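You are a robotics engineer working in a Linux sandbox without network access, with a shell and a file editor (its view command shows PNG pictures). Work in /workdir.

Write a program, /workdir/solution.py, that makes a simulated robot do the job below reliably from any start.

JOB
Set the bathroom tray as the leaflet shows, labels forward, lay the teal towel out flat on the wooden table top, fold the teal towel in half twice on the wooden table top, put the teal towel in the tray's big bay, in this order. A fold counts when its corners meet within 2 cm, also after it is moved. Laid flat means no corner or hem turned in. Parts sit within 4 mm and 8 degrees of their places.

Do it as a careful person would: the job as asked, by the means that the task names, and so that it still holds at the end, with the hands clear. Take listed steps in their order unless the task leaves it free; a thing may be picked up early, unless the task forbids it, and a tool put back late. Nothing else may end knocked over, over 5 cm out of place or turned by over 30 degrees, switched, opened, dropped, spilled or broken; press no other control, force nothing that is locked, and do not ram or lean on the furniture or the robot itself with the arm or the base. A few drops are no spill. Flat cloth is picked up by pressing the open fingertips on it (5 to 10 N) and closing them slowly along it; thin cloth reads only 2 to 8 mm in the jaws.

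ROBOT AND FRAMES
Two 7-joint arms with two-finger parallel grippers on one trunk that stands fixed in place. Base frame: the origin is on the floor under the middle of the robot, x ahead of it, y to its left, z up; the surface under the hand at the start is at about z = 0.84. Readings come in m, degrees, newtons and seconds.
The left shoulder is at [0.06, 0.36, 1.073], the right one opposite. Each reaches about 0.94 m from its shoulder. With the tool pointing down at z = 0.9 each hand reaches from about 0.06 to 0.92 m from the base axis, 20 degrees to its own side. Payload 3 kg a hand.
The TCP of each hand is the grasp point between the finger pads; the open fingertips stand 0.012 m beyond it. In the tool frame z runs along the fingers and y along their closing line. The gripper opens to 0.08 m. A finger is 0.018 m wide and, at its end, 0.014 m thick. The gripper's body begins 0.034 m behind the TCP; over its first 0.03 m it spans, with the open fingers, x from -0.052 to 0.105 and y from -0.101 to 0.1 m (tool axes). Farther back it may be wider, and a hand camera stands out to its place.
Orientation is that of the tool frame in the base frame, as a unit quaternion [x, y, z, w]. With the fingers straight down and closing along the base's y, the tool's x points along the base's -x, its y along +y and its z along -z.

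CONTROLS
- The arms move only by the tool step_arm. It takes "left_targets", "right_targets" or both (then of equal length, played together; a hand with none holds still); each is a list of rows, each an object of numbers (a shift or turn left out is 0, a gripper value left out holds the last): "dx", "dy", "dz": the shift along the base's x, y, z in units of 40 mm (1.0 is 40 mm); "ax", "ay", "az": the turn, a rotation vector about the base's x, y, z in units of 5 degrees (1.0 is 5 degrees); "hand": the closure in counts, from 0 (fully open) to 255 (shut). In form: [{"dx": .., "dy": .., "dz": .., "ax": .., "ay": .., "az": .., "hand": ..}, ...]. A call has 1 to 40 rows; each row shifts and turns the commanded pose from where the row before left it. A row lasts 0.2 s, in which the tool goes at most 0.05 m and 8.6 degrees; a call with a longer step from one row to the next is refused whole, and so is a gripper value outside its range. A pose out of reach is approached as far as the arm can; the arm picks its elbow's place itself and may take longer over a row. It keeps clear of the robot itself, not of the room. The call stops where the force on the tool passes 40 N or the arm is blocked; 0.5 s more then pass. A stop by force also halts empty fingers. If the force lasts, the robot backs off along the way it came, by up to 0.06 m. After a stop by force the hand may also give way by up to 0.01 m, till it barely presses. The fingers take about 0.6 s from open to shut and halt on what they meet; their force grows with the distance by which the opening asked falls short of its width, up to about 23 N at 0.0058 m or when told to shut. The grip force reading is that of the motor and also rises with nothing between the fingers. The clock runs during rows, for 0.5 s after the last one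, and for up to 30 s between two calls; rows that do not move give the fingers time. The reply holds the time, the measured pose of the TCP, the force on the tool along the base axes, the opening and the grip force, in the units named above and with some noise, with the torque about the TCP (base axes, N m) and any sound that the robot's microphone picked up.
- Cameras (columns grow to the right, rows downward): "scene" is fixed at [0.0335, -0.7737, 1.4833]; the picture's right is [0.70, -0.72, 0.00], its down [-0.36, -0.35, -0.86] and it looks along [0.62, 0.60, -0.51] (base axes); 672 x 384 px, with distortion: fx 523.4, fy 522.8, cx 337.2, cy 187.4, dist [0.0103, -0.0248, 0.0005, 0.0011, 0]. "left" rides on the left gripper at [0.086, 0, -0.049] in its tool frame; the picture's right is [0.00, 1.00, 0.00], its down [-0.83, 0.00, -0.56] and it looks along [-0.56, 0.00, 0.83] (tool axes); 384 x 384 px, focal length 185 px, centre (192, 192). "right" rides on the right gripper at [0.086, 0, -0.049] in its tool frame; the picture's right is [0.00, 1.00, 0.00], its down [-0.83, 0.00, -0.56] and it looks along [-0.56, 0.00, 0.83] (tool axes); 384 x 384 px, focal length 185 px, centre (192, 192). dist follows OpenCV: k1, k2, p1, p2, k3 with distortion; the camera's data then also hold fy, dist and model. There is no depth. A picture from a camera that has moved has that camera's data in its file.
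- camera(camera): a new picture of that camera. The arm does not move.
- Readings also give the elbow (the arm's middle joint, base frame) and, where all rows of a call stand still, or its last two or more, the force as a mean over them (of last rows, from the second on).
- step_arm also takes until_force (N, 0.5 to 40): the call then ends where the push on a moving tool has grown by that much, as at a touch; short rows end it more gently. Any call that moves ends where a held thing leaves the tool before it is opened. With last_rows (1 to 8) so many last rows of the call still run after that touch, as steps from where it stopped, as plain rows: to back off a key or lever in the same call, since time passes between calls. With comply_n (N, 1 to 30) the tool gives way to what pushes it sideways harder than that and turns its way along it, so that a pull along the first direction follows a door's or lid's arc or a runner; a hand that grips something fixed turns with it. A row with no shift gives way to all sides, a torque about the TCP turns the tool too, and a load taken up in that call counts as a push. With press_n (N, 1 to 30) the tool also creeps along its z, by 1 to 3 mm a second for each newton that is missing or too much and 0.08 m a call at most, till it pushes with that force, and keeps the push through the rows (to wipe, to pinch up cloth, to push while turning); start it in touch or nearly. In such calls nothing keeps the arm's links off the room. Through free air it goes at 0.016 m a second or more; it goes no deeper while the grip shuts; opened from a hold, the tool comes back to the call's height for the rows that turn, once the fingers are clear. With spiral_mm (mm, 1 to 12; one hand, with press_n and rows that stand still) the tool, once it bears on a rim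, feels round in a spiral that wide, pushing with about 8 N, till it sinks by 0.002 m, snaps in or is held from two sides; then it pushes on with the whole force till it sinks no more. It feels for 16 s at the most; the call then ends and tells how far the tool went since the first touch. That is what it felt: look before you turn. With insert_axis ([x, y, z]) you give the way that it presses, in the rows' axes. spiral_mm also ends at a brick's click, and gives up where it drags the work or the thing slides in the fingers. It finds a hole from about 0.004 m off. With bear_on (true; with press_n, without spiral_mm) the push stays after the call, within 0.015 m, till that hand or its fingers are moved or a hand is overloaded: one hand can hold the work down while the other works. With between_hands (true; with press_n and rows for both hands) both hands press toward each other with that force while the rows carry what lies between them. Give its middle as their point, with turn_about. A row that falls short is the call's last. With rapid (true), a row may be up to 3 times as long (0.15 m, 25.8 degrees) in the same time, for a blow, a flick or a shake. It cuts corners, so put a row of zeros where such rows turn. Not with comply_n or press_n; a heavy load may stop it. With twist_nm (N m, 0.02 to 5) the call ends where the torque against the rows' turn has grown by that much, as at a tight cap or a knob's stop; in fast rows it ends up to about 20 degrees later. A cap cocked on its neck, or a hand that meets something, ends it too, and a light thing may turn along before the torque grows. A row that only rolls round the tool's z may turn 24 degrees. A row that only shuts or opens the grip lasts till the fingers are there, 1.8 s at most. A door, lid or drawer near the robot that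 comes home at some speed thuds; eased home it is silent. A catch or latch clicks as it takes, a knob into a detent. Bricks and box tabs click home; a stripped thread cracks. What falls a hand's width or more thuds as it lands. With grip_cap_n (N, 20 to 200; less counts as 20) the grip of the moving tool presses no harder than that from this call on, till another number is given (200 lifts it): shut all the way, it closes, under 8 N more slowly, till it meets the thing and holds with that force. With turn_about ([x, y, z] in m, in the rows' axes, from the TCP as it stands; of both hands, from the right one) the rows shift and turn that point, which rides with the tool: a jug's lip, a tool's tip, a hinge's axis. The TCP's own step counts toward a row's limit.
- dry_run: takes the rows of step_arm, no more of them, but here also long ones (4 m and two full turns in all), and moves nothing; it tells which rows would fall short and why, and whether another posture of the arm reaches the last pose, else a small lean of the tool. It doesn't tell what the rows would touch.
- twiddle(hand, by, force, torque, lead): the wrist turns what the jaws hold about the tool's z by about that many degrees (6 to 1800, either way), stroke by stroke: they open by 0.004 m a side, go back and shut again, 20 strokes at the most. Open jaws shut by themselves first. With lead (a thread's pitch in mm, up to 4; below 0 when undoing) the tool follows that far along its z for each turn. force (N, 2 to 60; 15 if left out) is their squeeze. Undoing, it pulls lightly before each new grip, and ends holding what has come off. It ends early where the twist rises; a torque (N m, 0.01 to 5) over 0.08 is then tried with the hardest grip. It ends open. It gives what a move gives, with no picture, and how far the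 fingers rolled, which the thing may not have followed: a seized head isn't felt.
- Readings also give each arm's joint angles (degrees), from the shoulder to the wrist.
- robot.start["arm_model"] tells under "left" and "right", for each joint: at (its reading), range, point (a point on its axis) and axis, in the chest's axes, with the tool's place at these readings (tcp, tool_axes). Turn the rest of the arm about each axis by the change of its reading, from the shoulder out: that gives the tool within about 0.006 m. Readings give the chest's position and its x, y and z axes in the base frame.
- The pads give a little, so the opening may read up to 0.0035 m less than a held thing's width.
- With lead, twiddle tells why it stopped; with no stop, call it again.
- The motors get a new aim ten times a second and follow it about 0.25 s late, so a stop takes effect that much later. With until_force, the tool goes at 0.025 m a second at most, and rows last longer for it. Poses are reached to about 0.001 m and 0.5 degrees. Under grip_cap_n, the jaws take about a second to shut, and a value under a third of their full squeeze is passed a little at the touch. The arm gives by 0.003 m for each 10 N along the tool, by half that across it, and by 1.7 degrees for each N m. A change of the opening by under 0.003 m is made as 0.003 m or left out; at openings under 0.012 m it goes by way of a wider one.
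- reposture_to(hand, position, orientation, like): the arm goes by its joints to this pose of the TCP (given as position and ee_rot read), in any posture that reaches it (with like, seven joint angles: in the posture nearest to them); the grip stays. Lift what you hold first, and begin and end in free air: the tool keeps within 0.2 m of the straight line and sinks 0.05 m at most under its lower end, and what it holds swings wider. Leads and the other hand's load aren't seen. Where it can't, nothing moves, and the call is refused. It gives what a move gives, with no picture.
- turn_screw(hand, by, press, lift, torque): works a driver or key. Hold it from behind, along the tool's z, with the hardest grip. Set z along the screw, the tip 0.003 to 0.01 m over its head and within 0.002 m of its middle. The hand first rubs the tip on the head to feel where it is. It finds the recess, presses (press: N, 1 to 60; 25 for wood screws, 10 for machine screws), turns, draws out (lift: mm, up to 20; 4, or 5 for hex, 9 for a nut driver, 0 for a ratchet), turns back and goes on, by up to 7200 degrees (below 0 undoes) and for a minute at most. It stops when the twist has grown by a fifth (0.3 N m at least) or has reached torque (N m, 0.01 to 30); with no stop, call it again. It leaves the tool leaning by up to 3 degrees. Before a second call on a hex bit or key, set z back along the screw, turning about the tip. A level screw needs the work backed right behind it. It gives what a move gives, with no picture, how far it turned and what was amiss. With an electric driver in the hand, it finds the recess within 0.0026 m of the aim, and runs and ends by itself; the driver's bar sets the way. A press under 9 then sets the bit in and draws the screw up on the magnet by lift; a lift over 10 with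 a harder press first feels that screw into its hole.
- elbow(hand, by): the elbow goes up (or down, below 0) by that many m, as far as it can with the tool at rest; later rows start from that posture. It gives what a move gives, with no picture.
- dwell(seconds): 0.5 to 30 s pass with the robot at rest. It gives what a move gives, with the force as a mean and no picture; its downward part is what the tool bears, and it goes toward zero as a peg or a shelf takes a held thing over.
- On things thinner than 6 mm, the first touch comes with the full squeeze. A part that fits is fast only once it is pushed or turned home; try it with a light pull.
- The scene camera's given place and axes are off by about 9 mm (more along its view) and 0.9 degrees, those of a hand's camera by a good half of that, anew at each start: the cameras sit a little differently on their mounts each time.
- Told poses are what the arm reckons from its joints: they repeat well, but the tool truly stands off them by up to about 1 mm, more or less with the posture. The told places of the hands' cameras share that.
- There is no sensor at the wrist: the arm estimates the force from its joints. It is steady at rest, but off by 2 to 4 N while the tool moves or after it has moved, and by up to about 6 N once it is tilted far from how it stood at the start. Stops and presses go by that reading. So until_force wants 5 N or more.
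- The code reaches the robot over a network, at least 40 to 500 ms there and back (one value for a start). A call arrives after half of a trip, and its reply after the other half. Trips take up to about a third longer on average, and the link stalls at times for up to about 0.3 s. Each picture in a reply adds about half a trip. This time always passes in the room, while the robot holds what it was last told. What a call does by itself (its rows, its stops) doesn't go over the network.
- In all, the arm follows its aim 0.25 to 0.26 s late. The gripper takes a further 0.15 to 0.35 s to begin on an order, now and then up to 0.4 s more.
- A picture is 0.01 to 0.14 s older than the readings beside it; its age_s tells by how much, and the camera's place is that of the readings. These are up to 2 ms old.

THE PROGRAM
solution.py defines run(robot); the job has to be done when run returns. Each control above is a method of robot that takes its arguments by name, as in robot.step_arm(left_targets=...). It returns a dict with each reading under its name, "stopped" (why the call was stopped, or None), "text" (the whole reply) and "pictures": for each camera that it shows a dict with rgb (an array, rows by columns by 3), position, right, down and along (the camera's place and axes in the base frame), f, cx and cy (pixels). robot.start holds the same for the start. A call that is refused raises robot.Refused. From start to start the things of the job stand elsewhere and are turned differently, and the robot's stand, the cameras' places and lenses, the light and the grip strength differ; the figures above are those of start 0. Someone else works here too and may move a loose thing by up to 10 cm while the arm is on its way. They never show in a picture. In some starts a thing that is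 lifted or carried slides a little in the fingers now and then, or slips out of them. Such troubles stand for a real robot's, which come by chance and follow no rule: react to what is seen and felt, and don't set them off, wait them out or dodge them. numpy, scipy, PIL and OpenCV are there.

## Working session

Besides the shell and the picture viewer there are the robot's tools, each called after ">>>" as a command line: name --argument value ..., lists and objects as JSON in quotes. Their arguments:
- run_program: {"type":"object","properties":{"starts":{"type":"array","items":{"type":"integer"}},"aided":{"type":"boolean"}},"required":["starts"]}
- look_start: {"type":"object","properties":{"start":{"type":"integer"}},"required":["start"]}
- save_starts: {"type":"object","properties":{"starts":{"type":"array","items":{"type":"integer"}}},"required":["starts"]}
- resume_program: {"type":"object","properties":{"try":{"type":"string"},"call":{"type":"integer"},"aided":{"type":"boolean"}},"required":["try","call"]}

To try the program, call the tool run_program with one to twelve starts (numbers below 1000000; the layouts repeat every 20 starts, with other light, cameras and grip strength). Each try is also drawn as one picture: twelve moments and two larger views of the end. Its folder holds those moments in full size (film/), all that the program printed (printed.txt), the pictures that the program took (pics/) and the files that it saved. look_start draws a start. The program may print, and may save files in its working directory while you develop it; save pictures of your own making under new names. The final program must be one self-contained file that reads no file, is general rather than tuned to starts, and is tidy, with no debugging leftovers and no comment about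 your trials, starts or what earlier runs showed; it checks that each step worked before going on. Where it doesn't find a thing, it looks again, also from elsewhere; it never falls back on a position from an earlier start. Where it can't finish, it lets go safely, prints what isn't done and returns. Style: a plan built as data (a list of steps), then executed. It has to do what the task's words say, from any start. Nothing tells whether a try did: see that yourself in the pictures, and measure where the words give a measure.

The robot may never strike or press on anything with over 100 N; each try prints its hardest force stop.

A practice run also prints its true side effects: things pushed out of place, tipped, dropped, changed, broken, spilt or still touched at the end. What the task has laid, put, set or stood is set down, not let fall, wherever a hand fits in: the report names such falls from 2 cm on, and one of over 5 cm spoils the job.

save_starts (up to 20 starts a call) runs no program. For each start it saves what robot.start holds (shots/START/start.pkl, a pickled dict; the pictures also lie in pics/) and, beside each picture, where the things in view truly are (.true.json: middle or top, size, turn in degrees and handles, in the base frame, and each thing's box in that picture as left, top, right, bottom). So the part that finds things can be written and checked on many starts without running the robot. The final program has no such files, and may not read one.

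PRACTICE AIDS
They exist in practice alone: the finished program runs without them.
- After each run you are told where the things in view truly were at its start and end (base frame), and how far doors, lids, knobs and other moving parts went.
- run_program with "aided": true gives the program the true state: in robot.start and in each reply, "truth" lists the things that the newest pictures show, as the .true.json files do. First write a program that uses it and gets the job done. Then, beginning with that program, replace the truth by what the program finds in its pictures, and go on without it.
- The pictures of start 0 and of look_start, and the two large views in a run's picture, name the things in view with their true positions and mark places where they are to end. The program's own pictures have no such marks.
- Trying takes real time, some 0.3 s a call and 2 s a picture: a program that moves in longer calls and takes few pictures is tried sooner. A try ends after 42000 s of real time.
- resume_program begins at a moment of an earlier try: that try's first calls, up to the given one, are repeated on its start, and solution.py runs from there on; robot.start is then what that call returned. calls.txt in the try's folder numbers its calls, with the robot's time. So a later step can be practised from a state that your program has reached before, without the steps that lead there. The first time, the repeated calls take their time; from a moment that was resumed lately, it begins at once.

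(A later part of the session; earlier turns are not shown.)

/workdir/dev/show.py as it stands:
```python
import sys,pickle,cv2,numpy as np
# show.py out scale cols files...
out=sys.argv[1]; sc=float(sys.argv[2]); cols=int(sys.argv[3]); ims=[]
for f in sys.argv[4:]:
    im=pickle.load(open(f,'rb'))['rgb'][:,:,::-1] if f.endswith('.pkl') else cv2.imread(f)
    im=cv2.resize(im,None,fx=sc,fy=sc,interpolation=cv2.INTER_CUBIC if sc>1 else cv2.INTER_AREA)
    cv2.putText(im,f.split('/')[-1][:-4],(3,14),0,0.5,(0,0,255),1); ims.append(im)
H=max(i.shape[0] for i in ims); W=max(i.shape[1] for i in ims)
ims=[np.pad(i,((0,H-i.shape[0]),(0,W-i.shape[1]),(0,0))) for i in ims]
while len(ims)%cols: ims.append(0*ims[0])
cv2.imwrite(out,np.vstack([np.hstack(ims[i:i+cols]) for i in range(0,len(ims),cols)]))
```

```bash
cd /workdir; for f in dbg dbgt e13 mock tw0 e9 e11 t_held t_label2 lib0; do echo "#### $f"; cat dev/$f.py; done; cat dev/last.sh dev/multi.sh
```

```text
#### dbg

# ---- debugging only
import time, os, pickle, traceback
_log=open('log.txt','a'); _t0=time.time(); START=int(os.getcwd().split('start')[-1].split('_')[0])
def log(*a):
    _log.write(' '.join(str(np.round(x,4).tolist()) if isinstance(x,np.ndarray) else ('%.4g'%x if isinstance(x,float) else str(x)) for x in a)+'\n'); _log.flush()
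STD=('position','ee_rot','ft_force','moment','width','gripper_force','joint angles','elbow','joints allow','chest','time','mean force','stops so far')
_call=Arms.call; TR={}; NP=[0]
def _dcall(s,control,**k):
    r=_call(s,control,**k)
    for t in r.get('truth') or []: TR[t['name']]=t
    if control!='camera':
        n=[l[:210] for l in r['text'].split('\n') if l and not any(x in l.split(':')[0] for x in STD)]
        n=[l for l in n if 'changed by as much as was asked' not in l]
        if n: log('   NOTE',n,'w',r['left_width'],r['right_width'])
        for h in HANDS:
            q=r[h+'_joint angles']
            if h+'_targets' in k and (q[6]>116 or q[6]<-206): log('   JOINTS',h,q)
    return r
Arms.call=_dcall
def mm(c): return '('+' '.join('%d'%round(1000*x) for x in c)+')'
def towel(a,tag):
    t=TR['teal towel']
    log(tag,'t%.0f/%.0f'%(a.now['time'],time.time()-_t0),'w',a.width('left'),a.width('right'),' '.join(mm(c) for c in t['own_corners']),t['lies_open'],t['top_z'])
    return np.array(t['own_corners'])
def snap(a,tag,cam='scene'):
    p=a.call('camera',camera=cam)['pictures'][cam]; NP[0]+=1
    cv2.imwrite('s%02d_%s.png'%(NP[0],tag),p['rgb'][:,:,::-1]); return p
def guarded(f):
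    def run(robot):
        for t in robot.start.get('truth') or []: TR[t['name']]=t
        a=Arms(robot)
        try: f(a)
        except Setback as e: log('SETBACK',e,[f.name+':%d'%f.lineno for f in traceback.extract_tb(e.__traceback__)][2:],a.pose('left'),a.pose('right')); snap(a,'fail')
        except Exception:
            log(traceback.format_exc())
            if 'm_start' in os.getcwd(): raise
    return run
#### dbgt
NM=dict(zip(PARTS,['shampoo refill','shower gel refill','body lotion refill','tooth mug','lemon soap','china soap dish','mug cover']))
_look=Eyes.look
def _dlook(s,hand):
    a=s.arms; p=a.call('camera',camera=hand)['pictures'][hand]; NP[0]+=1
    pickle.dump(dict(p,hand=hand,tcp=np.array(a.now[hand+'_position']),axes=a.axes(hand),width=a.width(hand),truth=dict(TR),mount=s.mounts.get(hand,np.zeros(6)),caller=traceback.extract_stack()[-2].name),open('p%03d.pkl'%NP[0],'wb'))
    return View(p,a.now[hand+'_position'],a.axes(hand),a.width(hand),s.mounts.get(hand,np.zeros(6)))
Eyes.look=_dlook
def tplace(part):
    t=TR.get(NM[part])
    if t is None: return np.full(4,np.nan)
    return np.r_[t['centre'][:2],t['centre'][2]-part.height/2,t['yaw']-90*(part.kind=='bottle')]
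def terr(part,p):
    e=p-tplace(part)
    if np.isnan(e[0]): return ''
    return mm(e[:3])+(' %.0f'%wrap(e[3],360 if part.kind=='bottle' else 180) if part.kind in('bottle','bar') else '')+(' TILT%s'%TR[NM[part]]['tilt'] if TR[NM[part]].get('tilt') else '')
def wrapm(cls,name,after=None,before=None):
    f=getattr(cls,name)
    def g(s,*a,**k):
        if before: before(s,*a,**k)
        r=f(s,*a,**k)
        if after: after(s,r,*a,**k)
        return r
    setattr(cls,name,g)
wrapm(TraySetter,'locate',lambda s,r,views,part,*a: log(' p%d loc'%NP[0],part.name,terr(part,s.places[part])+' q%.2f/%.2f'%max(s.fits)[4:] if r else 'NOT FOUND'))
wrapm(TraySetter,'view_tray',lambda s,r,h: log('tray',h,s.tray,s.eyes.mounts[h]))
wrapm(TraySetter,'approach',lambda s,t,w: log('t%.0f'%s.arms.now['time'],'TRANSFER',t.hand,t.part.name,'cost %.1f'%t.cost,'yaw %.0f->%.0f lean %.0f'%(t.take.pose[3],t.put.pose[3],np.linalg.norm(t.take.pose[4:])),'to',mm(local(t.goal[:3],s.tray)[0])))
wrapm(TraySetter,'take',lambda s,r,t: log('  took w',s.arms.width(t.hand),np.round((s.arms.pose(t.hand)-t.take.pose)*[1e3,1e3,1e3,1,1,1],1)))
0 and wrapm(TraySetter,'follow_tray',lambda s,r,v: log('  follow',np.round((s.tray-s._t)*[1e3,1e3,1e3,1],1)),lambda s,v: setattr(s,'_t',s.tray))
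TraySetter.fitted=lambda s,part,place,seen: seen or log('   unseen')
def _inh(s,t,v): log('  p%d inhand'%NP[0],terr(t.part,np.r_[v.tcp-[0,0,t.part.grip],t.goal[3]]),'w',s.arms.width(t.hand))
TraySetter.inhand=_inh
def _landed(s,t,put,n): log('  landed',np.round(np.array(n)*1e3,1),np.round((s.arms.pose(t.hand)-put)*[1e3,1e3,1e3,1,1,1],1),np.array(s.arms.now[t.hand+'_ft_force']),bool(s.arms.now['stopped']))
TraySetter.landed=_landed
#### e13
@guarded
def run(a):
    T=TraySetter(a,Eyes(a)); a.travel({'right':REST['right']}); T.busy='left'
    T.survey()
    for part in (ORANGE,GREEN,PINK,DISH,SOAP,MUG,COVER):
        for k in range(3):
            try:
                if k: T.let_go(); T.survey()
                T.set(part); break
            except Setback as e:
                log('SETBACK',e,[f.name+':%d'%f.lineno for f in traceback.extract_tb(e.__traceback__)][1:],a.pose(T.busy)); snap(a,'fail'); snap(a,'failh',T.busy)
                log('   truth',*[(p.name[:6],mm(tplace(p)[:3]),TR[NM[p]].get('tilt')) for p in PARTS if NM[p] in TR and (p is part or TR[NM[p]].get('tilt'))])
        else: return
    T.survey(); log('END t%.0f/%.0f'%(a.now['time'],time.time()-_t0),*[terr(p,T.seat(p)) for p in PARTS])
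#### mock
"""smoke test: python3 dev/mock.py START  (kinematics only, start pictures and truth)"""
import sys,os,pickle,json,runpy,numpy as np
from scipy.spatial.transform import Rotation as Rot
S=int(sys.argv[1]); L=S%20
class Mock:
    class Refused(Exception): pass
    def __init__(s):
        s.start=pickle.load(open(f'/workdir/shots/{L}/start.pkl','rb')); T={}
        for c in ['scene','right','left']:
            for t in json.load(open(f'/workdir/shots/{L}/pics/000_{c}.true.json'))['things']: T[t['name']]=t
        s.start['truth']=list(T.values()); s.d={k:v for k,v in s.start.items() if k!='pictures'}; s.d['text']=''
    def step_arm(s,**k):
        n=[len(k[h+'_targets']) for h in ('left','right') if h+'_targets' in k]; assert len(set(n))==1 and 1<=n[0]<=40
        for h in ('left','right'):
            for r in k.get(h+'_targets',[]):
                d=np.array([r.get(a,0) for a in ('dx','dy','dz')])*0.04; a=np.array([r.get(a,0) for a in ('ax','ay','az')])*5; m=3 if k.get('rapid') else 1
                assert np.linalg.norm(d)<=0.05*m+1e-9 and np.linalg.norm(a)<=8.6*m,(d,a); assert 0<=r.get('hand',0)<=255
                s.d[h+'_position']=list(np.array(s.d[h+'_position'])+d); s.d[h+'_ee_rot']=list((Rot.from_rotvec(np.radians(a))*Rot.from_quat(s.d[h+'_ee_rot'])).as_quat())
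                p=s.d[h+'_position']; sg=1 if h=='left' else -1; q=list(s.d[h+'_joint angles']); q[6]+=sg*a[2]-sg*np.degrees(np.arctan2(p[1]-sg*.36,p[0]-.06)-np.arctan2(p[1]-d[1]-sg*.36,p[0]-d[0]-.06)); s.d[h+'_joint angles']=q
                if not -209<q[6]<119: print('JOINT7',h,round(q[6]),np.round(p,2))
                if 'hand' in r: s.d[h+'_width']=max(0.0045,0.08*(1-r['hand']/255))
        s.d['time']+=0.2*n[0]+0.5; return dict(s.d,pictures={})
    def camera(s,camera): return dict(pictures={camera:s.start['pictures'][camera]},truth=s.d['truth'],stopped=None,text='')
    def __getattr__(s,n): return lambda **k: dict(s.d,pictures={})
os.makedirs(f'/tmp/m_start{S}',exist_ok=True); os.chdir(f'/tmp/m_start{S}'); open('log.txt','w')
m=Mock(); runpy.run_path('/workdir/solution.py')['run'](m); print('mock ok, sim time %.0f'%m.d['time'])
#### tw0

def tip_drop(p):
    ax=tool_axes(p); return 0.012*abs(ax[2,2])+0.009*abs(ax[2,0])
def pinch(a,G,w0=0.045,n=3,f=7,lo=0.0035):
    a.move({h:[pose(p,TABLE+0.04+lo,p[3],p[4:]),pose(p,TABLE+lo+tip_drop(p),p[3],p[4:])] for h,p in G.items()},step=0.04,opening=w0)
    a.grip(list(G),np.linspace(w0,0,n+1)[1:],press_n=f)
def held(a,*hs):
    for h in hs:
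        if a.width(h)<0.0015: raise Setback(h+' empty')
def overview(a,xf,yt,tag,hands=HANDS):
    a.move({h:shifted(a.pose(h),dz=0.07) for h in hands})
    a.travel({'left':pose([xf+0.08,yt+0.14],1.15,-45),'right':pose([xf+0.20,yt-0.22],1.16,0,(-34,0))})
    snap(a,tag,'right'); return towel(a,tag)[:,:2]
def stretch(a,most):
    L,R=a.pose('left'),a.pose('right'); e=unit(R[:2]-L[:2]); s0=np.linalg.norm(R[:2]-L[:2])
    r=a.move({'right':pose(L[:2]+e*most,R[2],R[3],R[4:])},step=0.01,until_force=7)
    s=np.linalg.norm(a.pose('right')[:2]-a.pose('left')[:2]); log('stretch',s0,s,bool(r['stopped']),np.array(a.now['left_ft_force']),np.array(a.now['right_ft_force'])); return s
def edge_grip(hand,hem,n,yaw,bite,gap,layers,lean=(0,0)):
    w0=bite+gap; tilt=math.degrees(math.asin((layers-1)*0.0055/(w0+0.014)))
    p=pose(hem+n*(bite-gap)/2,0.86,yaw,n*tilt+lean); p=in_reach(hand,p); ax=tool_axes(p)
    p[:2]-=ax[:2,2]*0.012
    p[2]=TABLE+0.003+tip_drop(p)+abs(ax[2,1])*(w0/2+0.01)
    return p,ax[:,1]*np.sign(ax[:2,1]@n),w0
def plough(a,G,f=7,k=1.0,n=8):
    w0=next(iter(G.values()))[2]
    a.travel({h:shifted(g[0],dz=0.06) for h,g in G.items()},opening=w0)
    a.move({h:g[0] for h,g in G.items()},step=0.03)
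    rows={h:[{}]+[dict(zip(('dx','dy','dz'),map(float,k*g[1]*w0/2/n/0.04*(i<n-1))),hand=counts(w0*(1-(i+1)/n))) for i in range(n)]+[{},{}] for h,g in G.items()}
    a.play(rows,press_n=f)
    log('   plough',*[mm(a.pose(h)[:3]-g[0][:3]) for h,g in G.items()],*[a.width(h) for h in G])
def spread(a,xf,yt):
    C=towel(a,'start'); A,B=C[2,:2],C[3,:2]
    e=unit(B-A); n=left_of(e)
    L=pose(A+e*0.025+n*0.012,1.05,heading(e),18*e); R=pose(B-e*0.025+n*0.012,1.05,heading(e)+180,-18*e)
    a.travel({'left':L,'right':R})
    pinch(a,{'left':L,'right':R}); held(a,'left','right')
    y0=yt-0.055; x0=min(xf+0.35,0.06+math.sqrt(0.83**2-(y0-0.36)**2))
    def pair(xy,z,d,sep=0.243,t=15):
        e=towards(d); return in_reach('left',pose(xy,z,d,t*e)),in_reach('right',pose(xy+e*sep,z,d+180,-t*e))
    def go(W,**k):
        a.move({'left':[w[0] for w in W],'right':[w[1] for w in W]},**k)
        if max(a.miss(h,p)[0] for h,p in zip(HANDS,W[-1]))>0.015: raise Setback('short')
    st=np.array([x0,y0])
    go([(shifted(L,*(n*0.03),-0.05),shifted(R,*(n*0.03),-0.05)),pair(st-[0.12,0],1.28,-75),pair(st-[0.03,0],1.28,-85)],step=0.04)
    go([pair(st,1.27,-88)],step=0.008)
    D=[0,.05,.11,.19,.27,.34,.385]; Hh=[.43,.375,.35,.30,.22,.13,.03]
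    dmax=min(0.385,x0-0.315)
    go([pair(st-[d,0],TABLE+np.interp(d,D,Hh),-88) for d in [x for x in D[1:] if x<dmax-0.01]+[dmax]],step=0.03)
    a.grip(['right'],0.05)
    R=a.pose('right'); L=pose([x0-0.385,y0+0.02],0.865,-88,[0,-15])
    go([(L,shifted(R,0.02,-0.02,0.06))])
    a.travel({'right':pose([x0-0.04,yt-0.25],1.05,45)})
    snap(a,'stage1','right'); C=towel(a,'look')[:,:2]
    e=unit(C[2]-C[1]); n=left_of(e)
    R=pose(C[1]+e*0.025+n*0.015,0.95,heading(-e))
    a.travel({'right':R}); pinch(a,{'right':R},0.05); towel(a,'p2'); held(a,'left','right')
    def pair2(xy,z,d,sep,t=0):
        e=towards(d); return in_reach('left',pose(xy,z,d-90,t*e)),in_reach('right',pose(xy+e*sep,z,d,-t*e))
    y=yt-0.045; st=np.array([max(xf-0.005,0.33),y])
    go([(L,pose(R[:2]-[0.03,0.03],0.98,-10)),(L,pose(L[:2]+0.28*towards(-45),1.05,-45)),pair2(np.array([0.36,y]),1.18,-70,0.29),pair2(st,1.18,-90,0.30)],step=0.045)
    sep=stretch(a,0.38)-0.008
    towel(a,'hang')
    go([pair2(st+[d,0],TABLE+z,-90,sep) for d,z in ((0.04,0.285),(0.09,0.26),(0.15,0.22),(0.21,0.16),(0.265,0.09),(0.295,0.027))],step=0.03); towel(a,'laid')
    a.grip(HANDS,0.05)
    return overview(a,xf,yt,'flat')
def order(C):
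    m=C.mean(0); return [int(np.argmax((C-m)@v)) for v in ([-1,1],[-1,-1],[1,-1],[1,1])]
def fold1(a,C,bite,hrel,beyond,k):
    nl,nr,fr,fl=order(C); src,dst=(nl,nr),(fl,fr)
    e=unit(C[nr]-C[nl]); n=left_of(e); G={}
    for h,s,ee in (('left',nl,e),('right',nr,-e)):
        G[h]=edge_grip(h,C[s]+ee*0.022,n,heading(ee),bite,0.012,1)
    plough(a,G,k=k); towel(a,'f1 pinch'); held(a,*HANDS)
    sep=np.linalg.norm(a.pose('left')[:2]-a.pose('right')[:2]); e2=unit(C[fr]-C[fl]); mid=(C[fr]+C[fl])/2-left_of(e2)*beyond; P={}
    for h,sg in (('left',-1),('right',1)):
        p=a.pose(h); p1=mid+sg*e2*sep/2
        P[h]=[in_reach(h,pose(p[:2]+(p1-p[:2])*t,TABLE+z,p[3])) for t,z in ((0.1,0.06),(0.45,0.135),(0.6,0.13),(0.9,0.06),(1,hrel))]
    a.move(P,step=0.03); towel(a,'f1 end')
    a.grip(HANDS,0.05)
    return src,dst
def fold2(a,C,src,dst,bite,hrel,beyond,bias,k,lean):
    s=(C[src[1]]+C[dst[1]])/2; d=(C[src[0]]+C[dst[0]])/2; n=unit(d-s); side=left_of(n)
    s=s+n*min(0,(C[src[1]]-s)@n,(C[dst[1]]-s)@n)
    plough(a,{'right':edge_grip('right',s+side*bias,n,heading(n)-90,bite,0.008,2.3)},k=k); towel(a,'f2 pinch'); held(a,'right')
    p=a.pose('right'); p1=d+side*bias-n*beyond
    a.move({'right':[pose(p[:2]+(p1-p[:2])*t,TABLE+z,p[3],p[4:]*(1-t)-n*lean*t) for t,z in ((0.08,0.06),(0.42,0.17),(0.6,0.165),(0.9,0.08),(1,hrel))]},step=0.03); towel(a,'f2 end'); snap(a,'f2','left')
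    a.grip(['right'],0.06)
def gaps(C): return ' '.join('%d-%d %s'%(i,j,mm(C[i]-C[j])) for i,j in ((0,1),(3,2),(0,3),(1,2)) if np.linalg.norm(C[i]-C[j])<0.1)
#### e9
V=[dict(f1=(0.038,0.03,0.034,1.0),f2=(0.055,0.045,0.055,0.05,1.0,15)),
   dict(f1=(0.038,0.03,0.034,1.0),f2=(0.045,0.045,0.045,0.05,1.0,0)),
   dict(f1=(0.030,0.03,0.028,1.0),f2=(0.055,0.045,0.055,0.065,1.0,15)),
   dict(f1=(0.038,0.025,0.034,0.8),f2=(0.055,0.04,0.055,0.035,0.8,0))]
@guarded
def run(a):
    T=TR['wooden table top']['top']; xf,yt=T[0]-0.415,T[1]+0.26-0.03
    v=V[START//20%4]; log(v)
    C=spread(a,xf,yt)
    src,dst=fold1(a,C,*v['f1'])
    C=overview(a,xf,yt,'fold1'); log('GAPS',gaps(C))
    fold2(a,C,src,dst,*v['f2'])
    C=overview(a,xf,yt,'fold2',['right']); log('GAPS',gaps(C))
#### e11
def frame():
    t=TR['teal towel']; C=np.array(t['own_corners'])[:,:2]; m=np.array(t['centre'][:2]); c=C.mean(0)
    d=m-c; best=max((np.array(ax,float) for ax in ([1,0],[-1,0],[0,1],[0,-1])),key=lambda ax:d@ax)
    ang=math.degrees(math.atan2(0.070,0.102)); sg=np.sign(best[0]*d[1]-best[1]*d[0]); n=turned(unit(d),-sg*ang); side=-left_of(n)*sg
    return C,c,n,side
def prot(tag):
    C,c,n,side=frame(); o=[2,3,0,1]
    log(tag,'A B C0 C1 out',mm(-(C[o]-C[2])@n),'side',mm((C[o]-C[2])@side),'n',round(heading(n)),'mid',mm(TR['teal towel']['centre']),TR['teal towel']['lies_open'])
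def carry(a,bite,gap,layers,bias,beyond,path,target,to,flip=False,k=1.0,f=7):
    C,c,n,side=frame(); prot('before')
    hem=c+n*min((C-c)@n)-side*(0.072-bias); length=0.215
    turn=wrap(to+(180 if flip else 0)-heading(n)); yaw=20+wrap(heading(n)+90+turn/2-20,180)-turn/2
    g=edge_grip('right',hem,n,yaw,bite,gap,layers)
    plough(a,{'right':g},k=k,f=f); held(a,'right')
    p=a.pose('right'); n2=towards(to); s2=turned(side,turn); y2=p[3]+turn
    far=np.array(target)+n2*length/2+s2*bias; fin=far-n2*(length-beyond)
    a.move({'right':[pose(p[:2]+n*0.02,TABLE+0.08,p[3],p[4:]),pose(p[:2]+n*0.10,TABLE+0.18,p[3]),pose(p[:2]+n*0.13,TABLE+0.24,p[3]),pose(far,TABLE+0.24,y2)]},step=0.03)
    held(a,'right')
    a.move({'right':[pose(far+(fin-far)*t,TABLE+z,y2,n2*l) for t,z,l in path]},step=0.02)
    a.grip(['right'],0.07); a.move({'right':shifted(a.pose('right'),*(-n2*0.01),0.07)})
< truncated lines 240-256 >
...one
    for l in L:
        if m:=re.search(r'TRANSFER \w+ (.*) cost',l): part=[q for q in PARTS if q.name==m[1]][0]
        if m:=re.match(r'  p(\d+) inhand',l):
            v,p=loadp(d+'/p%03d.pkl'%int(m[1])); t=tplace(part); lean=math.degrees(math.acos(min(1,-v.tool[2,2])))
            facing=unit(left_of(v.tool[:2,1])*-1); pl=np.r_[v.tcp[:2]+0.004*(lean>42)*facing,v.tcp[2]-part.grip,t[3]]
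            t0=time.time(); f=fit_held(v,part,pl,facing); c=t[:3]-pl[:3]; true=c*np.array([part.grip/(part.grip-part.height/2)]*2+[1]) if part.height>.05 and TR[NM[part]].get('tilt',0)>3 else c
            e=f-true; e=np.r_[e[:2]@facing,e[:2]@left_of(facing),e[2]]; E.setdefault(part.kind+part.colour,[]).append(e)
            if np.abs(e).max()>0.003 or np.abs(true).max()>.0035: out.append('%s p%s %s lean%.0f true%s est%s'%(d[-3:],m[1],part.name,lean,mm(true),mm(f)))
    return E,out
import multiprocessing as mp
A={}
for E,out in mp.Pool(2).map(one,sorted(glob.glob('/workdir/runs/0%s_*'%sys.argv[1]))):
    for k in E: A.setdefault(k,[]).extend(E[k])
    for o in out: print(o)
for k,e in A.items(): e=np.array(e)*1e3; print(k,len(e),'mean',e.mean(0).round(1),'sd',e.std(0).round(1))
#### t_label2
exec(open('/workdir/dev/t_label.py').read().split("if __name__")[0])
log=lambda *a:0
for d in sorted(glob.glob('/workdir/runs/0%s_*'%sys.argv[1])):
    L=[l for l in open(d+'/log.txt')]; out=[]
    M=[(int(m[1]),{'orange':ORANGE,'green':GREEN,'pink':PINK}[m[2]]) for l in L if (m:=re.match(r' p(\d+) loc (\w+) bottle',l))]
    for n,part in M:
        v,p=loadp(d+'/p%03d.pkl'%n); sets=[[v]]
        if p['caller']=='view_tray':
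            mount=[eval(l[l.index('] [')+2:]) for l in L if l.startswith('tray left')][0]
            sets=[[loadp(d+'/p%03d.pkl'%k)[0] for k in range(n-3,n+1)]]
            for w in sets[0]: w.set_mount(np.array(mount))
        elif (n-1,part) in M and abs(heading(-v.tool[:,0])+60)<8: sets.append([loadp(d+'/p%03d.pkl'%(n-1))[0],loadp(d+'/p%03d.pkl'%n)[0]])
        T=TraySetter(None,None); T.tray=T.first_tray=np.r_[TR['wooden bathroom tray']['centre'][:2],TABLE,0]
        for vs in sets:
            T.places={q:tplace(q) for q in PARTS if np.isfinite(tplace(q)[0])}; t=T.places[part]; seen=[]
            T.fitted=lambda a,b,s: seen.append((wrap(b[3]-t[3]),s))
            ok=T.locate(vs,part,t,0.0)
            out.append('p%d%s x%d '%(n,part.name[0],len(vs))+('%.0f%s q%.2f/%.2f'%(seen[0][0],'' if seen[0][1] else '?',*T.fits[0][4:]) if ok else 'NO'))
    print(d[-3:],' | '.join(out))
#### lib0
import time, math, pickle
import numpy as np, cv2
from scipy.spatial.transform import Rotation as Rot, Slerp

DOWN = np.array([[-1.,0,0],[0,1,0],[0,0,-1]])
def Rz(a): return Rot.from_euler('z',a,degrees=True).as_matrix()
def Ry(a): return Rot.from_euler('y',a,degrees=True).as_matrix()
def Rx(a): return Rot.from_euler('x',a,degrees=True).as_matrix()
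def ori(yaw=0,pitch=0,roll=0): return Rz(yaw)@Ry(pitch)@Rx(roll)@DOWN

_log=open('log.txt','a')
def print(*a):
    _log.write(' '.join(str(x) for x in a)+'\n'); _log.flush()
STD=('position','ee_rot','ft_force','moment','width','gripper_force','joint angles','elbow','joints allow','chest','time','mean force')
def notes(r): return [l for l in r['text'].split('\n') if not any(k in l.split(':')[0] for k in STD)]
class Bot:
    def __init__(s,robot):
        s.r=robot; s.last=robot.start; s.n=0; s.tr=robot.start.get('truth',[]); s.t0=time.time()
    def pose(s,h): return np.array(s.last[h+'_position'],float), Rot.from_quat(s.last[h+'_ee_rot']).as_matrix()
    def call(s,name,**k):
        t=time.time(); r=getattr(s.r,name)(**k)
        if 'left_position' in r: s.last=r
        s.dt=time.time()-t
        if name!='camera' and notes(r): print('   NOTE',name,notes(r))
        return r
    def rows(s,p0,R0,p1,R1,n,hand=None):
        d=(np.array(p1)-p0)/n/0.04; a=np.degrees(Rot.from_matrix(R1@R0.T).as_rotvec())/n/5
        o=[dict(dx=d[0],dy=d[1],dz=d[2],ax=a[0],ay=a[1],az=a[2]) for _ in range(n)]
        o=[{k:float(v) for k,v in r.items()} for r in o]
        if hand is not None:
            for r in o: r['hand']=hand
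        return o
    def path(s,paths,v=0.04,w=8,**k):
        """paths: {hand:[(p,R,grip?),...]} same length"""
        out={h:[] for h in paths}; cur={h:s.pose(h) for h in paths}
        for i in range(len(next(iter(paths.values())))):
            n=1; tg={}
            for h in paths:
                e=paths[h][i]; p=cur[h][0] if e[0] is None else np.array(e[0],float); R=cur[h][1] if e[1] is None else e[1]
                tg[h]=(p,R,e[2] if len(e)>2 else None)
                n=max(n,math.ceil(np.linalg.norm(p-cur[h][0])/v-1e-6),math.ceil(np.degrees(Rot.from_matrix(R@cur[h][1].T).magnitude())/w-1e-6))
            for h in paths:
                out[h]+=s.rows(*cur[h],tg[h][0],tg[h][1],n,tg[h][2]); cur[h]=tg[h][:2]
        N=len(next(iter(out.values())))
        for a in range(0,N,40):
            r=s.call('step_arm',**{h+'_targets':out[h][a:a+40] for h in out},**k)
            if r['stopped']: print('STOPPED',r['stopped']); break
        return r
    def go(s,h,p=None,R=None,g=None,**k): return s.path({h:[(p,R,g)]},**k)
    def both(s,L,Rr,**k): return s.path({'left':[L],'right':[Rr]},**k)
    def pic(s,c,name=None):
        r=s.call('camera',camera=c); p=r['pictures'][c]
        if name:
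            q=dict(p); q['last']={k:v for k,v in s.last.items() if k!='pictures'}; q['truth']=r.get('truth')
            pickle.dump(q,open(name+'.pkl','wb'))
        return p
    def say(s,tag=''):
        l=s.last
        print(tag,'t=%.1f real=%.1f'%(l['time'],time.time()-s.t0),*[f"| {h[0]} {l[h+'_position']} F{l[h+'_ft_force']} w{l[h+'_width']} g{l[h+'_gripper_force']}" for h in ('left','right')], l['stopped'])
    def truth(s,name):
        for t in s.tr:
            if t['name']==name: return t
    def snap(s,tag='',cam='scene'):
        r=s.call('camera',camera=cam); s.tr=r.get('truth',[]); s.n+=1
        cv2.imwrite('s%02d_%s.png'%(s.n,tag),r['pictures'][cam]['rgb'][:,:,::-1])
        t=s.truth('teal towel')
        if t: print(tag,'t%.0f/%.0f'%(s.last['time'],time.time()-s.t0),'w',s.last['left_width'],s.last['right_width'],' '.join('(%d %d %d)'%tuple(round(1000*x) for x in c) for c in t['own_corners']),t['lies_open'],t['top_z']); return np.array(t['own_corners'])
    def grip(s,hs,g0,g1,n,**k):
        return s.call('step_arm',**{h+'_targets':[dict(hand=float(g)) for g in np.linspace(g0,g1,n)] for h in hs},**k)
def cnt(w): return float(255*(1-w/0.08))
def unit(v): v=np.array(v,float); return v/np.linalg.norm(v)
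def hdg(v): return math.degrees(math.atan2(v[1],v[0]))
SH={'left':np.array([0.06,0.36,1.073]),'right':np.array([0.06,-0.36,1.073])}
def wrist_d(h,p,R):
    v=np.array(p)-0.207*R[:,2]-SH[h]; a=v@R[:,2]; return math.hypot(math.sqrt(v@v-a*a)-0.088,a)
def lean(h,p,R,lim=0.70):
    d=unit([*(np.array(p)-SH[h])[:2],0]); ax=np.array([d[1],-d[0],0])
    for a in range(0,70):
        Q=Rot.from_rotvec(ax*math.radians(a)).as_matrix()@R
        if wrist_d(h,p,Q)<=lim: break
    return Q
def tipz(R): return 0.012*abs(R[2,2])+0.009*abs(R[2,0])
def pinch(b,G,w0=0.045,n=4,f=7):
    """G {hand:(xy,R)}"""
    b.path({h:[([*G[h][0],0.84+0.05],G[h][1],cnt(w0)),([*G[h][0],0.84+0.0035+tipz(G[h][1])],G[h][1])] for h in G},v=0.03)
    b.grip(list(G),cnt(w0)+(255-cnt(w0))/n,255,n,press_n=f)
def scene_geo(b):
    T=b.truth('wooden table top')['top']; return T[0]-0.415, T[1]+0.26

def fit_pitch(h,xy,yaw,base=0,lim=0.703):
    best=None
    for a in sorted(range(-20,31),key=lambda a:abs(a-base)):
        if wrist_d(h,[*xy,0.856],ori(yaw,a))<=lim: return ori(yaw,a)
    print('no pitch',h,xy,yaw); return ori(yaw,base)
def turn(b,T,z=1.1):
    """T {hand:(xy,yaw0,yaw1)} unwrapped yaw sweep at height"""
    n=max(1,max(math.ceil(abs(t[2]-t[1])/60) for t in T.values()))
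    P={}
    for h,t in T.items():
        p0=b.pose(h)[0]; P[h]=[]
        for i in range(1,n+1):
            p=p0+(np.array([*t[0],z])-p0)*i/n
            P[h].append((p,lean(h,p,ori(t[1]+(t[2]-t[1])*i/n))))
    b.path(P,v=0.1,w=20,rapid=True)
#!/bin/bash
# last.sh scale cols [n-th last]
cd /workdir; date; R=$(ls -d runs/* | tail -${3:-1} | head -1); echo $R; cat $R/log.txt | cut -c1-330;  python3 dev/show.py v/a.png ${1:-0.7} ${2:-4} $R/s[0-9]*.png
#!/bin/bash
# multi.sh runprefix scale pattern...
cd /workdir; date; P=$1; SC=$2; shift; shift; F=""; N=0
for R in $(ls -dv runs/${P}_*); do echo "## $R"; [ -z "$Q" ] && cat $R/log.txt | cut -c1-260; N=0; for p in "$@"; do f=$(ls $R/s*_$p.png 2>/dev/null | head -1); F="$F ${f:-/workdir/v/none.png}"; N=$((N+1)); done; done
python3 dev/show.py v/a.png $SC ${COLS:-$N} $F
```

```bash
cd /workdir; tail -14 dev/e11.py; echo; head -8 dev/t_held.py; echo; cat dev/t_label.py; cat dev/vt.py | head -30; ls runs | cut -c1-3 | uniq -c | tr '\n' ' '
```

```text
    a.move({'right':[pose(far+(fin-far)*t,TABLE+z,y2,n2*l) for t,z,l in path]},step=0.02)
    a.grip(['right'],0.07); a.move({'right':shifted(a.pose('right'),*(-n2*0.01),0.07)})
    a.travel({'right':pose([target[0]+0.05,target[1]],1.08,0,(-34,0))}); snap(a,'end','right'); prot('after')
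ROUND=lambda l,h: ((0,0.205,0),(0.2,0.165,0),(0.5,0.13,l*0.4),(0.8,0.085,l*0.8),(1,h,l))
STEEP=lambda l,h: ((0,0.205,0),(0.12,0.16,0),(0.5,0.10,l*0.4),(0.85,0.05,l*0.8),(1,h,l))
DRAG=lambda l,h: ((-0.2,0.205,0),(0.0,0.165,0),(0.3,0.13,l*0.4),(0.6,0.085,l*0.8),(0.8,h+0.005,l),(1,h,l))
@guarded
def run(a):
    a.travel({'left':pose([0.36,0.25],1.15,-45)})
    T=(0.50,-0.30)
    log('round lean0'); carry(a,0.065,0.01,4.2,0.03,0.05,ROUND(0,0.035),T,0)
    log('drag lean0'); carry(a,0.055,0.01,4.2,0.03,0.05,DRAG(0,0.035),T,90)
    log('flip'); carry(a,0.055,0.01,4.2,0.03,0.05,ROUND(0,0.04),T,180,True)
    log('steep -15'); carry(a,0.055,0.01,4.2,0.03,0.05,STEEP(-15,0.035),T,90)

exec(open('/workdir/dev/t_label.py').read().split("if __name__")[0])
log=lambda *a:0
def one(d):
    L=[l for l in open(d+'/log.txt')]; E={}; out=[]; part=None
    for l in L:
        if m:=re.search(r'TRANSFER \w+ (.*) cost',l): part=[q for q in PARTS if q.name==m[1]][0]
        if m:=re.match(r'  p(\d+) inhand',l):
            v,p=loadp(d+'/p%03d.pkl'%int(m[1])); t=tplace(part); lean=math.degrees(math.acos(min(1,-v.tool[2,2])))

import os,sys,glob; os.makedirs('/tmp/m_start0',exist_ok=True); os.chdir('/tmp/m_start0')
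exec(open('/workdir/solution.py').read())
def loadp(f):
    p=pickle.load(open(f,'rb')); TR.clear(); TR.update(p['truth']); return View(p,p['tcp'],p['axes'],p['width'],p['mount']),p
import re
def cases():
    for d in sorted(glob.glob('/workdir/runs/0%s_*'%sys.argv[1])):
        for l in open(d+'/log.txt'):
            m=re.match(r' p(\d+) loc (\w+) bottle \(',l)
            if m:
                f=d+'/p%03d.pkl'%int(m[1]); v,p=loadp(f)
                if p['caller']=='confirm': yield f,v,{'orange':ORANGE,'green':GREEN,'pink':PINK}[m[2]]
if __name__=='__main__':
  rows={ORANGE:[],GREEN:[],PINK:[]}
  for f,v,part in cases():
    t=tplace(part); hid=[v.mask(*(c for o in PARTS if o is not part and np.isfinite(tplace(o)[0]) and np.linalg.norm(tplace(o)[:2]-v.origin[:2])<np.linalg.norm(t[:2]-v.origin[:2]) for c in o.solids(tplace(o))))]
    pl,_=fit_part([v],part,t,hid,0.004); a,seen=label_heading([v],part,pl,hid)
    ang=t[3]+np.arange(-120,120.); out=np.array([towards(x) for x in ang])
    wall=np.array([np.c_[pl[:2]+0.016*out,np.full(len(ang),pl[2]+z)] for z in np.arange(0.075,0.022,-0.0008)])
    im=np.nan_to_num(v.sample(v.rgb,v.pixels(wall))); s=v.origin-wall[30]; im[:,np.sum(s[:,:2]*out,1)<0]=0
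    im=np.uint8(np.clip(im*1.3,0,255))[:,:,::-1].copy(); im[:6,[52,188]]=(0,0,255); im[-6:,[52,188]]=(0,0,255)
    cv2.putText(im,'%s %s %.0f'%(f.split('start')[1][:3],f[-7:-4],wrap(a-t[3])),(70,10),0,0.35,(0,255,255),1); rows[part].append(im)
  ims=sum(rows.values(),[]); ims+=[0*ims[0]]*(-len(ims)%5)
  cv2.imwrite('/workdir/v/a.png',cv2.resize(np.vstack([np.hstack(ims[i:i+5]) for i in range(0,len(ims),5)]),None,fx=1.25,fy=1.25))
import sys,pickle,glob
exec(open('/workdir/dev/core.py').read()); exec(open('/workdir/dev/see.py').read()); exec(open('/workdir/dev/find.py').read())
STARTS=(101,123,166,187,209,230,251,273)
def load(s,tag,mount=np.zeros(6),run='017'):
    p=pickle.load(open(f'/workdir/runs/{run}_start{s}/{tag}.pkl','rb')); v=View(p,p['tcp'],p['axes'],p['width'],mount); v.truth=p['truth']; return v
def grid(ims,cols,out='/workdir/v/a.png'):
    H=max(i.shape[0] for i in ims); W=max(i.shape[1] for i in ims)
    ims=[np.pad(i,((0,H-i.shape[0]),(0,W-i.shape[1]),(0,0))) for i in ims]
    while len(ims)%cols: ims.append(0*ims[0])
    cv2.imwrite(out,np.vstack([np.hstack(ims[i:i+cols]) for i in range(0,len(ims),cols)]))
def draw(v,sc,*sets,crop=None):
    im=cv2.resize(np.clip(v.rgb[:,:,::-1],0,255).astype(np.uint8),None,fx=sc,fy=sc,interpolation=cv2.INTER_CUBIC)
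    for px,col in sets:
        for q in px:
            if np.all(np.abs(q)<2000): cv2.circle(im,tuple(np.round(((q+.5)*sc-.5)*16).astype(int)),12,col,-1,cv2.LINE_AA,4)
    if crop is not None:
        c,r=crop; im=cv2.getRectSubPix(im,(int(2*r*sc),)*2,tuple(map(float,(np.array(c)+.5)*sc)))
    return im
def rectify(v,o,u,w,nu,nw,res,img=None):
    U,W=np.meshgrid(np.arange(nu)*res,np.arange(nw)*res)
    X=np.array(o)+U[...,None]*np.array(u)+W[...,None]*np.array(w); q=v.pixels(X).astype(np.float32)
    return cv2.remap(np.clip(v.rgb[:,:,::-1],0,255).astype(np.uint8) if img is None else img,q[...,0],q[...,1],cv2.INTER_CUBIC)
      1 002       1 003       1 004       1 005       1 006       1 007       2 008       4 009       4 010       4 011       4 012       1 013       4 014       1 015       1 016       8 017       6 018       5 019       6 020       4 021       1 022       8 023 
```

```bash
cd /workdir; time OMP_NUM_THREADS=1 python3 dev/t_label2.py 23 2>&1 | cut -c1-900
```

```text
300 p4o x4 -7 q0.76/1.22 | p4g x4 7 q0.86/1.32 | p4p x4 -1 q0.90/1.32 | p8o x1 1 q0.85/1.46 | p9o x1 0? q0.77/1.36 | p12o x1 -2 q0.79/1.28 | p13o x1 2 q0.81/1.34 | p16o x1 3 q0.68/1.10 | p17g x1 1 q0.88/1.20 | p20g x1 -2 q0.85/1.15 | p21g x1 0 q0.92/1.44 | p24g x1 3 q0.85/1.19 | p25p x1 0? q0.96/1.38 | p28p x1 0 q0.68/1.17
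313 p4o x4 -5 q0.73/1.18 | p4g x4 9 q0.74/1.37 | p4p x4 -1 q0.82/1.27 | p5o x1 0? q0.64/1.18 | p5o x2 -3 q0.68/1.05 | p8o x1 6 q0.80/1.29 | p12o x1 0? q0.56/1.30 | p15o x1 2 q0.73/1.09 | p16g x1 2 q0.73/1.29 | p19g x1 -1 q0.73/1.20 | p20g x1 2 q0.84/1.45 | p23g x1 -0 q0.78/1.16 | p24p x1 0? q0.90/1.22 | p27p x1 1 q0.92/1.32
401 p4o x4 0? q0.72/1.20 | p4g x4 0? q0.82/1.22 | p4p x4 5 q0.93/1.09 | p5o x1 0? q0.89/1.22 | p8o x1 -3 q0.72/1.20 | p12o x1 0? q0.58/1.42 | p15o x1 4 q0.82/1.14 | p16g x1 0? q0.91/1.46 | p19g x1 2 q0.90/1.17 | p20g x1 1 q0.88/1.21 | p23g x1 -6 q0.80/1.02 | p24p x1 0 q0.91/1.21 | p27p x1 1 q0.81/1.15
406 p4o x4 -7 q0.84/1.15 | p4g x4 10 q0.77/1.25 | p4p x4 0? q0.89/0.84 | p5o x1 0? q0.77/1.22 | p8o x1 7 q0.79/1.27 | p9g x1 -2 q0.81/1.25 | p11g x1 -1 q0.86/1.22 | p15o x1 0 q0.69/1.23 | p18o x1 4 q0.75/1.06 | p19g x1 3 q0.78/1.19 | p22g x1 -1 q0.82/1.12 | p23g x1 1 q0.89/1.38 | p26g x1 -1 q0.84/1.11 | p27p x1 1 q0.90/1.29 | p30p x1 0 q0.93/1.28
408 p4o x4 -5 q0.78/1.22 | p4g x4 0? q0.88/1.27 | p4p x4 2 q0.92/1.32 | p8o x1 3 q0.84/1.38 | p9o x1 0? q0.84/1.35 | p12o x1 -2 q0.81/1.29 | p13o x1 1 q0.66/1.33 | p16o x1 3 q0.81/1.08 | p17g x1 1 q0.92/1.25 | p20g x1 -1 q0.85/1.22 | p21g x1 0 q0.83/1.35 | p24g x1 2 q0.91/1.21 | p25p x1 0? q0.94/1.32 | p28p x1 3 q0.77/1.17
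414 p4o x4 8 q0.63/1.11 | p4g x4 0? q0.81/1.11 | p4p x4 -0 q0.88/1.11 | p5o x1 0? q0.77/1.11 | p8o x1 4 q0.70/1.13 | p9p x1 -1 q0.89/0.97 | p11p x1 -0 q0.91/1.02 | p15o x1 2 q0.44/0.94 | p18o x1 6 q0.65/0.93 | p19g x1 4 q0.84/1.08 | p22g x1 -2 q0.78/1.05 | p23g x1 2 q0.88/1.30 | p29o x4 5 q0.68/0.91 | p29g x4 6 q0.84/1.20 | p29p x4 0 q0.91/1.10 | p30g x1 2 q0.86/1.29 | p31g x1 0? q0.80/1.22 | p34g x1 -4 q0.77/0.94 | p35p x1 0? q0.91/1.07 | p38p x1 0 q0.90/1.17 | p52o x4 6 q0.62/0.87 | p52g x4 9 q0.80/0.94 | p52p x4 0 q0.88/1.30 | p60o x4 5 q0.61/0.86 | p60g x4 9 q0.80/0.94 | p60p x4 0 q0.88/1.32
416 p4o x4 -3 q0.60/1.23 | p4g x4 0? q0.79/1.27 | p4p x4 1 q0.83/1.33 | p8o x1 0? q0.71/1.23 | p9o x1 0? q0.57/1.48 | p12o x1 0 q0.76/1.27 | p13p x1 2 q0.84/1.26 | p15p x1 0? q0.84/1.32 | p19o x1 6 q0.52/1.01 | p22o x1 1 q0.55/1.11 | p23g x1 0? q0.82/1.41 | p26g x1 1 q0.70/1.18 | p27g x1 0? q0.74/1.50 | p30g x1 1 q0.79/1.26 | p31g x1 0? q0.60/1.43 | p34g x1 2 q0.72/1.10 | p35p x1 0? q0.85/1.28 | p38p x1 -2 q0.84/1.41 | p46o x4 1 q0.58/1.02 | p46g x4 2 q0.75/1.08 | p46p x4 0 q0.82/1.55
418 p4o x4 -8 q0.77/1.29 | p4g x4 0? q0.84/1.10 | p4p x4 3 q0.93/1.33 | p5o x1 0? q0.66/1.34 | p8o x1 4 q0.69/1.29 | p12o x1 2 q0.66/1.32 | p15o x1 3 q0.66/1.15 | p16g x1 0? q0.80/1.30 | p19g x1 3 q0.77/1.34 | p20g x1 0? q0.70/1.45 | p23g x1 1 q0.83/1.26 | p24g x1 1 q0.92/1.45 | p27g x1 4 q0.84/1.19 | p28p x1 0? q0.90/1.41 | p31p x1 3 q0.85/1.26 | p42o x4 3 q0.63/1.10 | p42o x4 3 q0.63/1.10 | p42g x4 2 q0.85/1.13 | p42g x4 2 q0.85/1.13 | p42p x4 4 q0.90/1.51 | p42p x4 4 q0.90/1.51
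real	0m25.279s
user	0m24.481s
sys	0m0.396s
```

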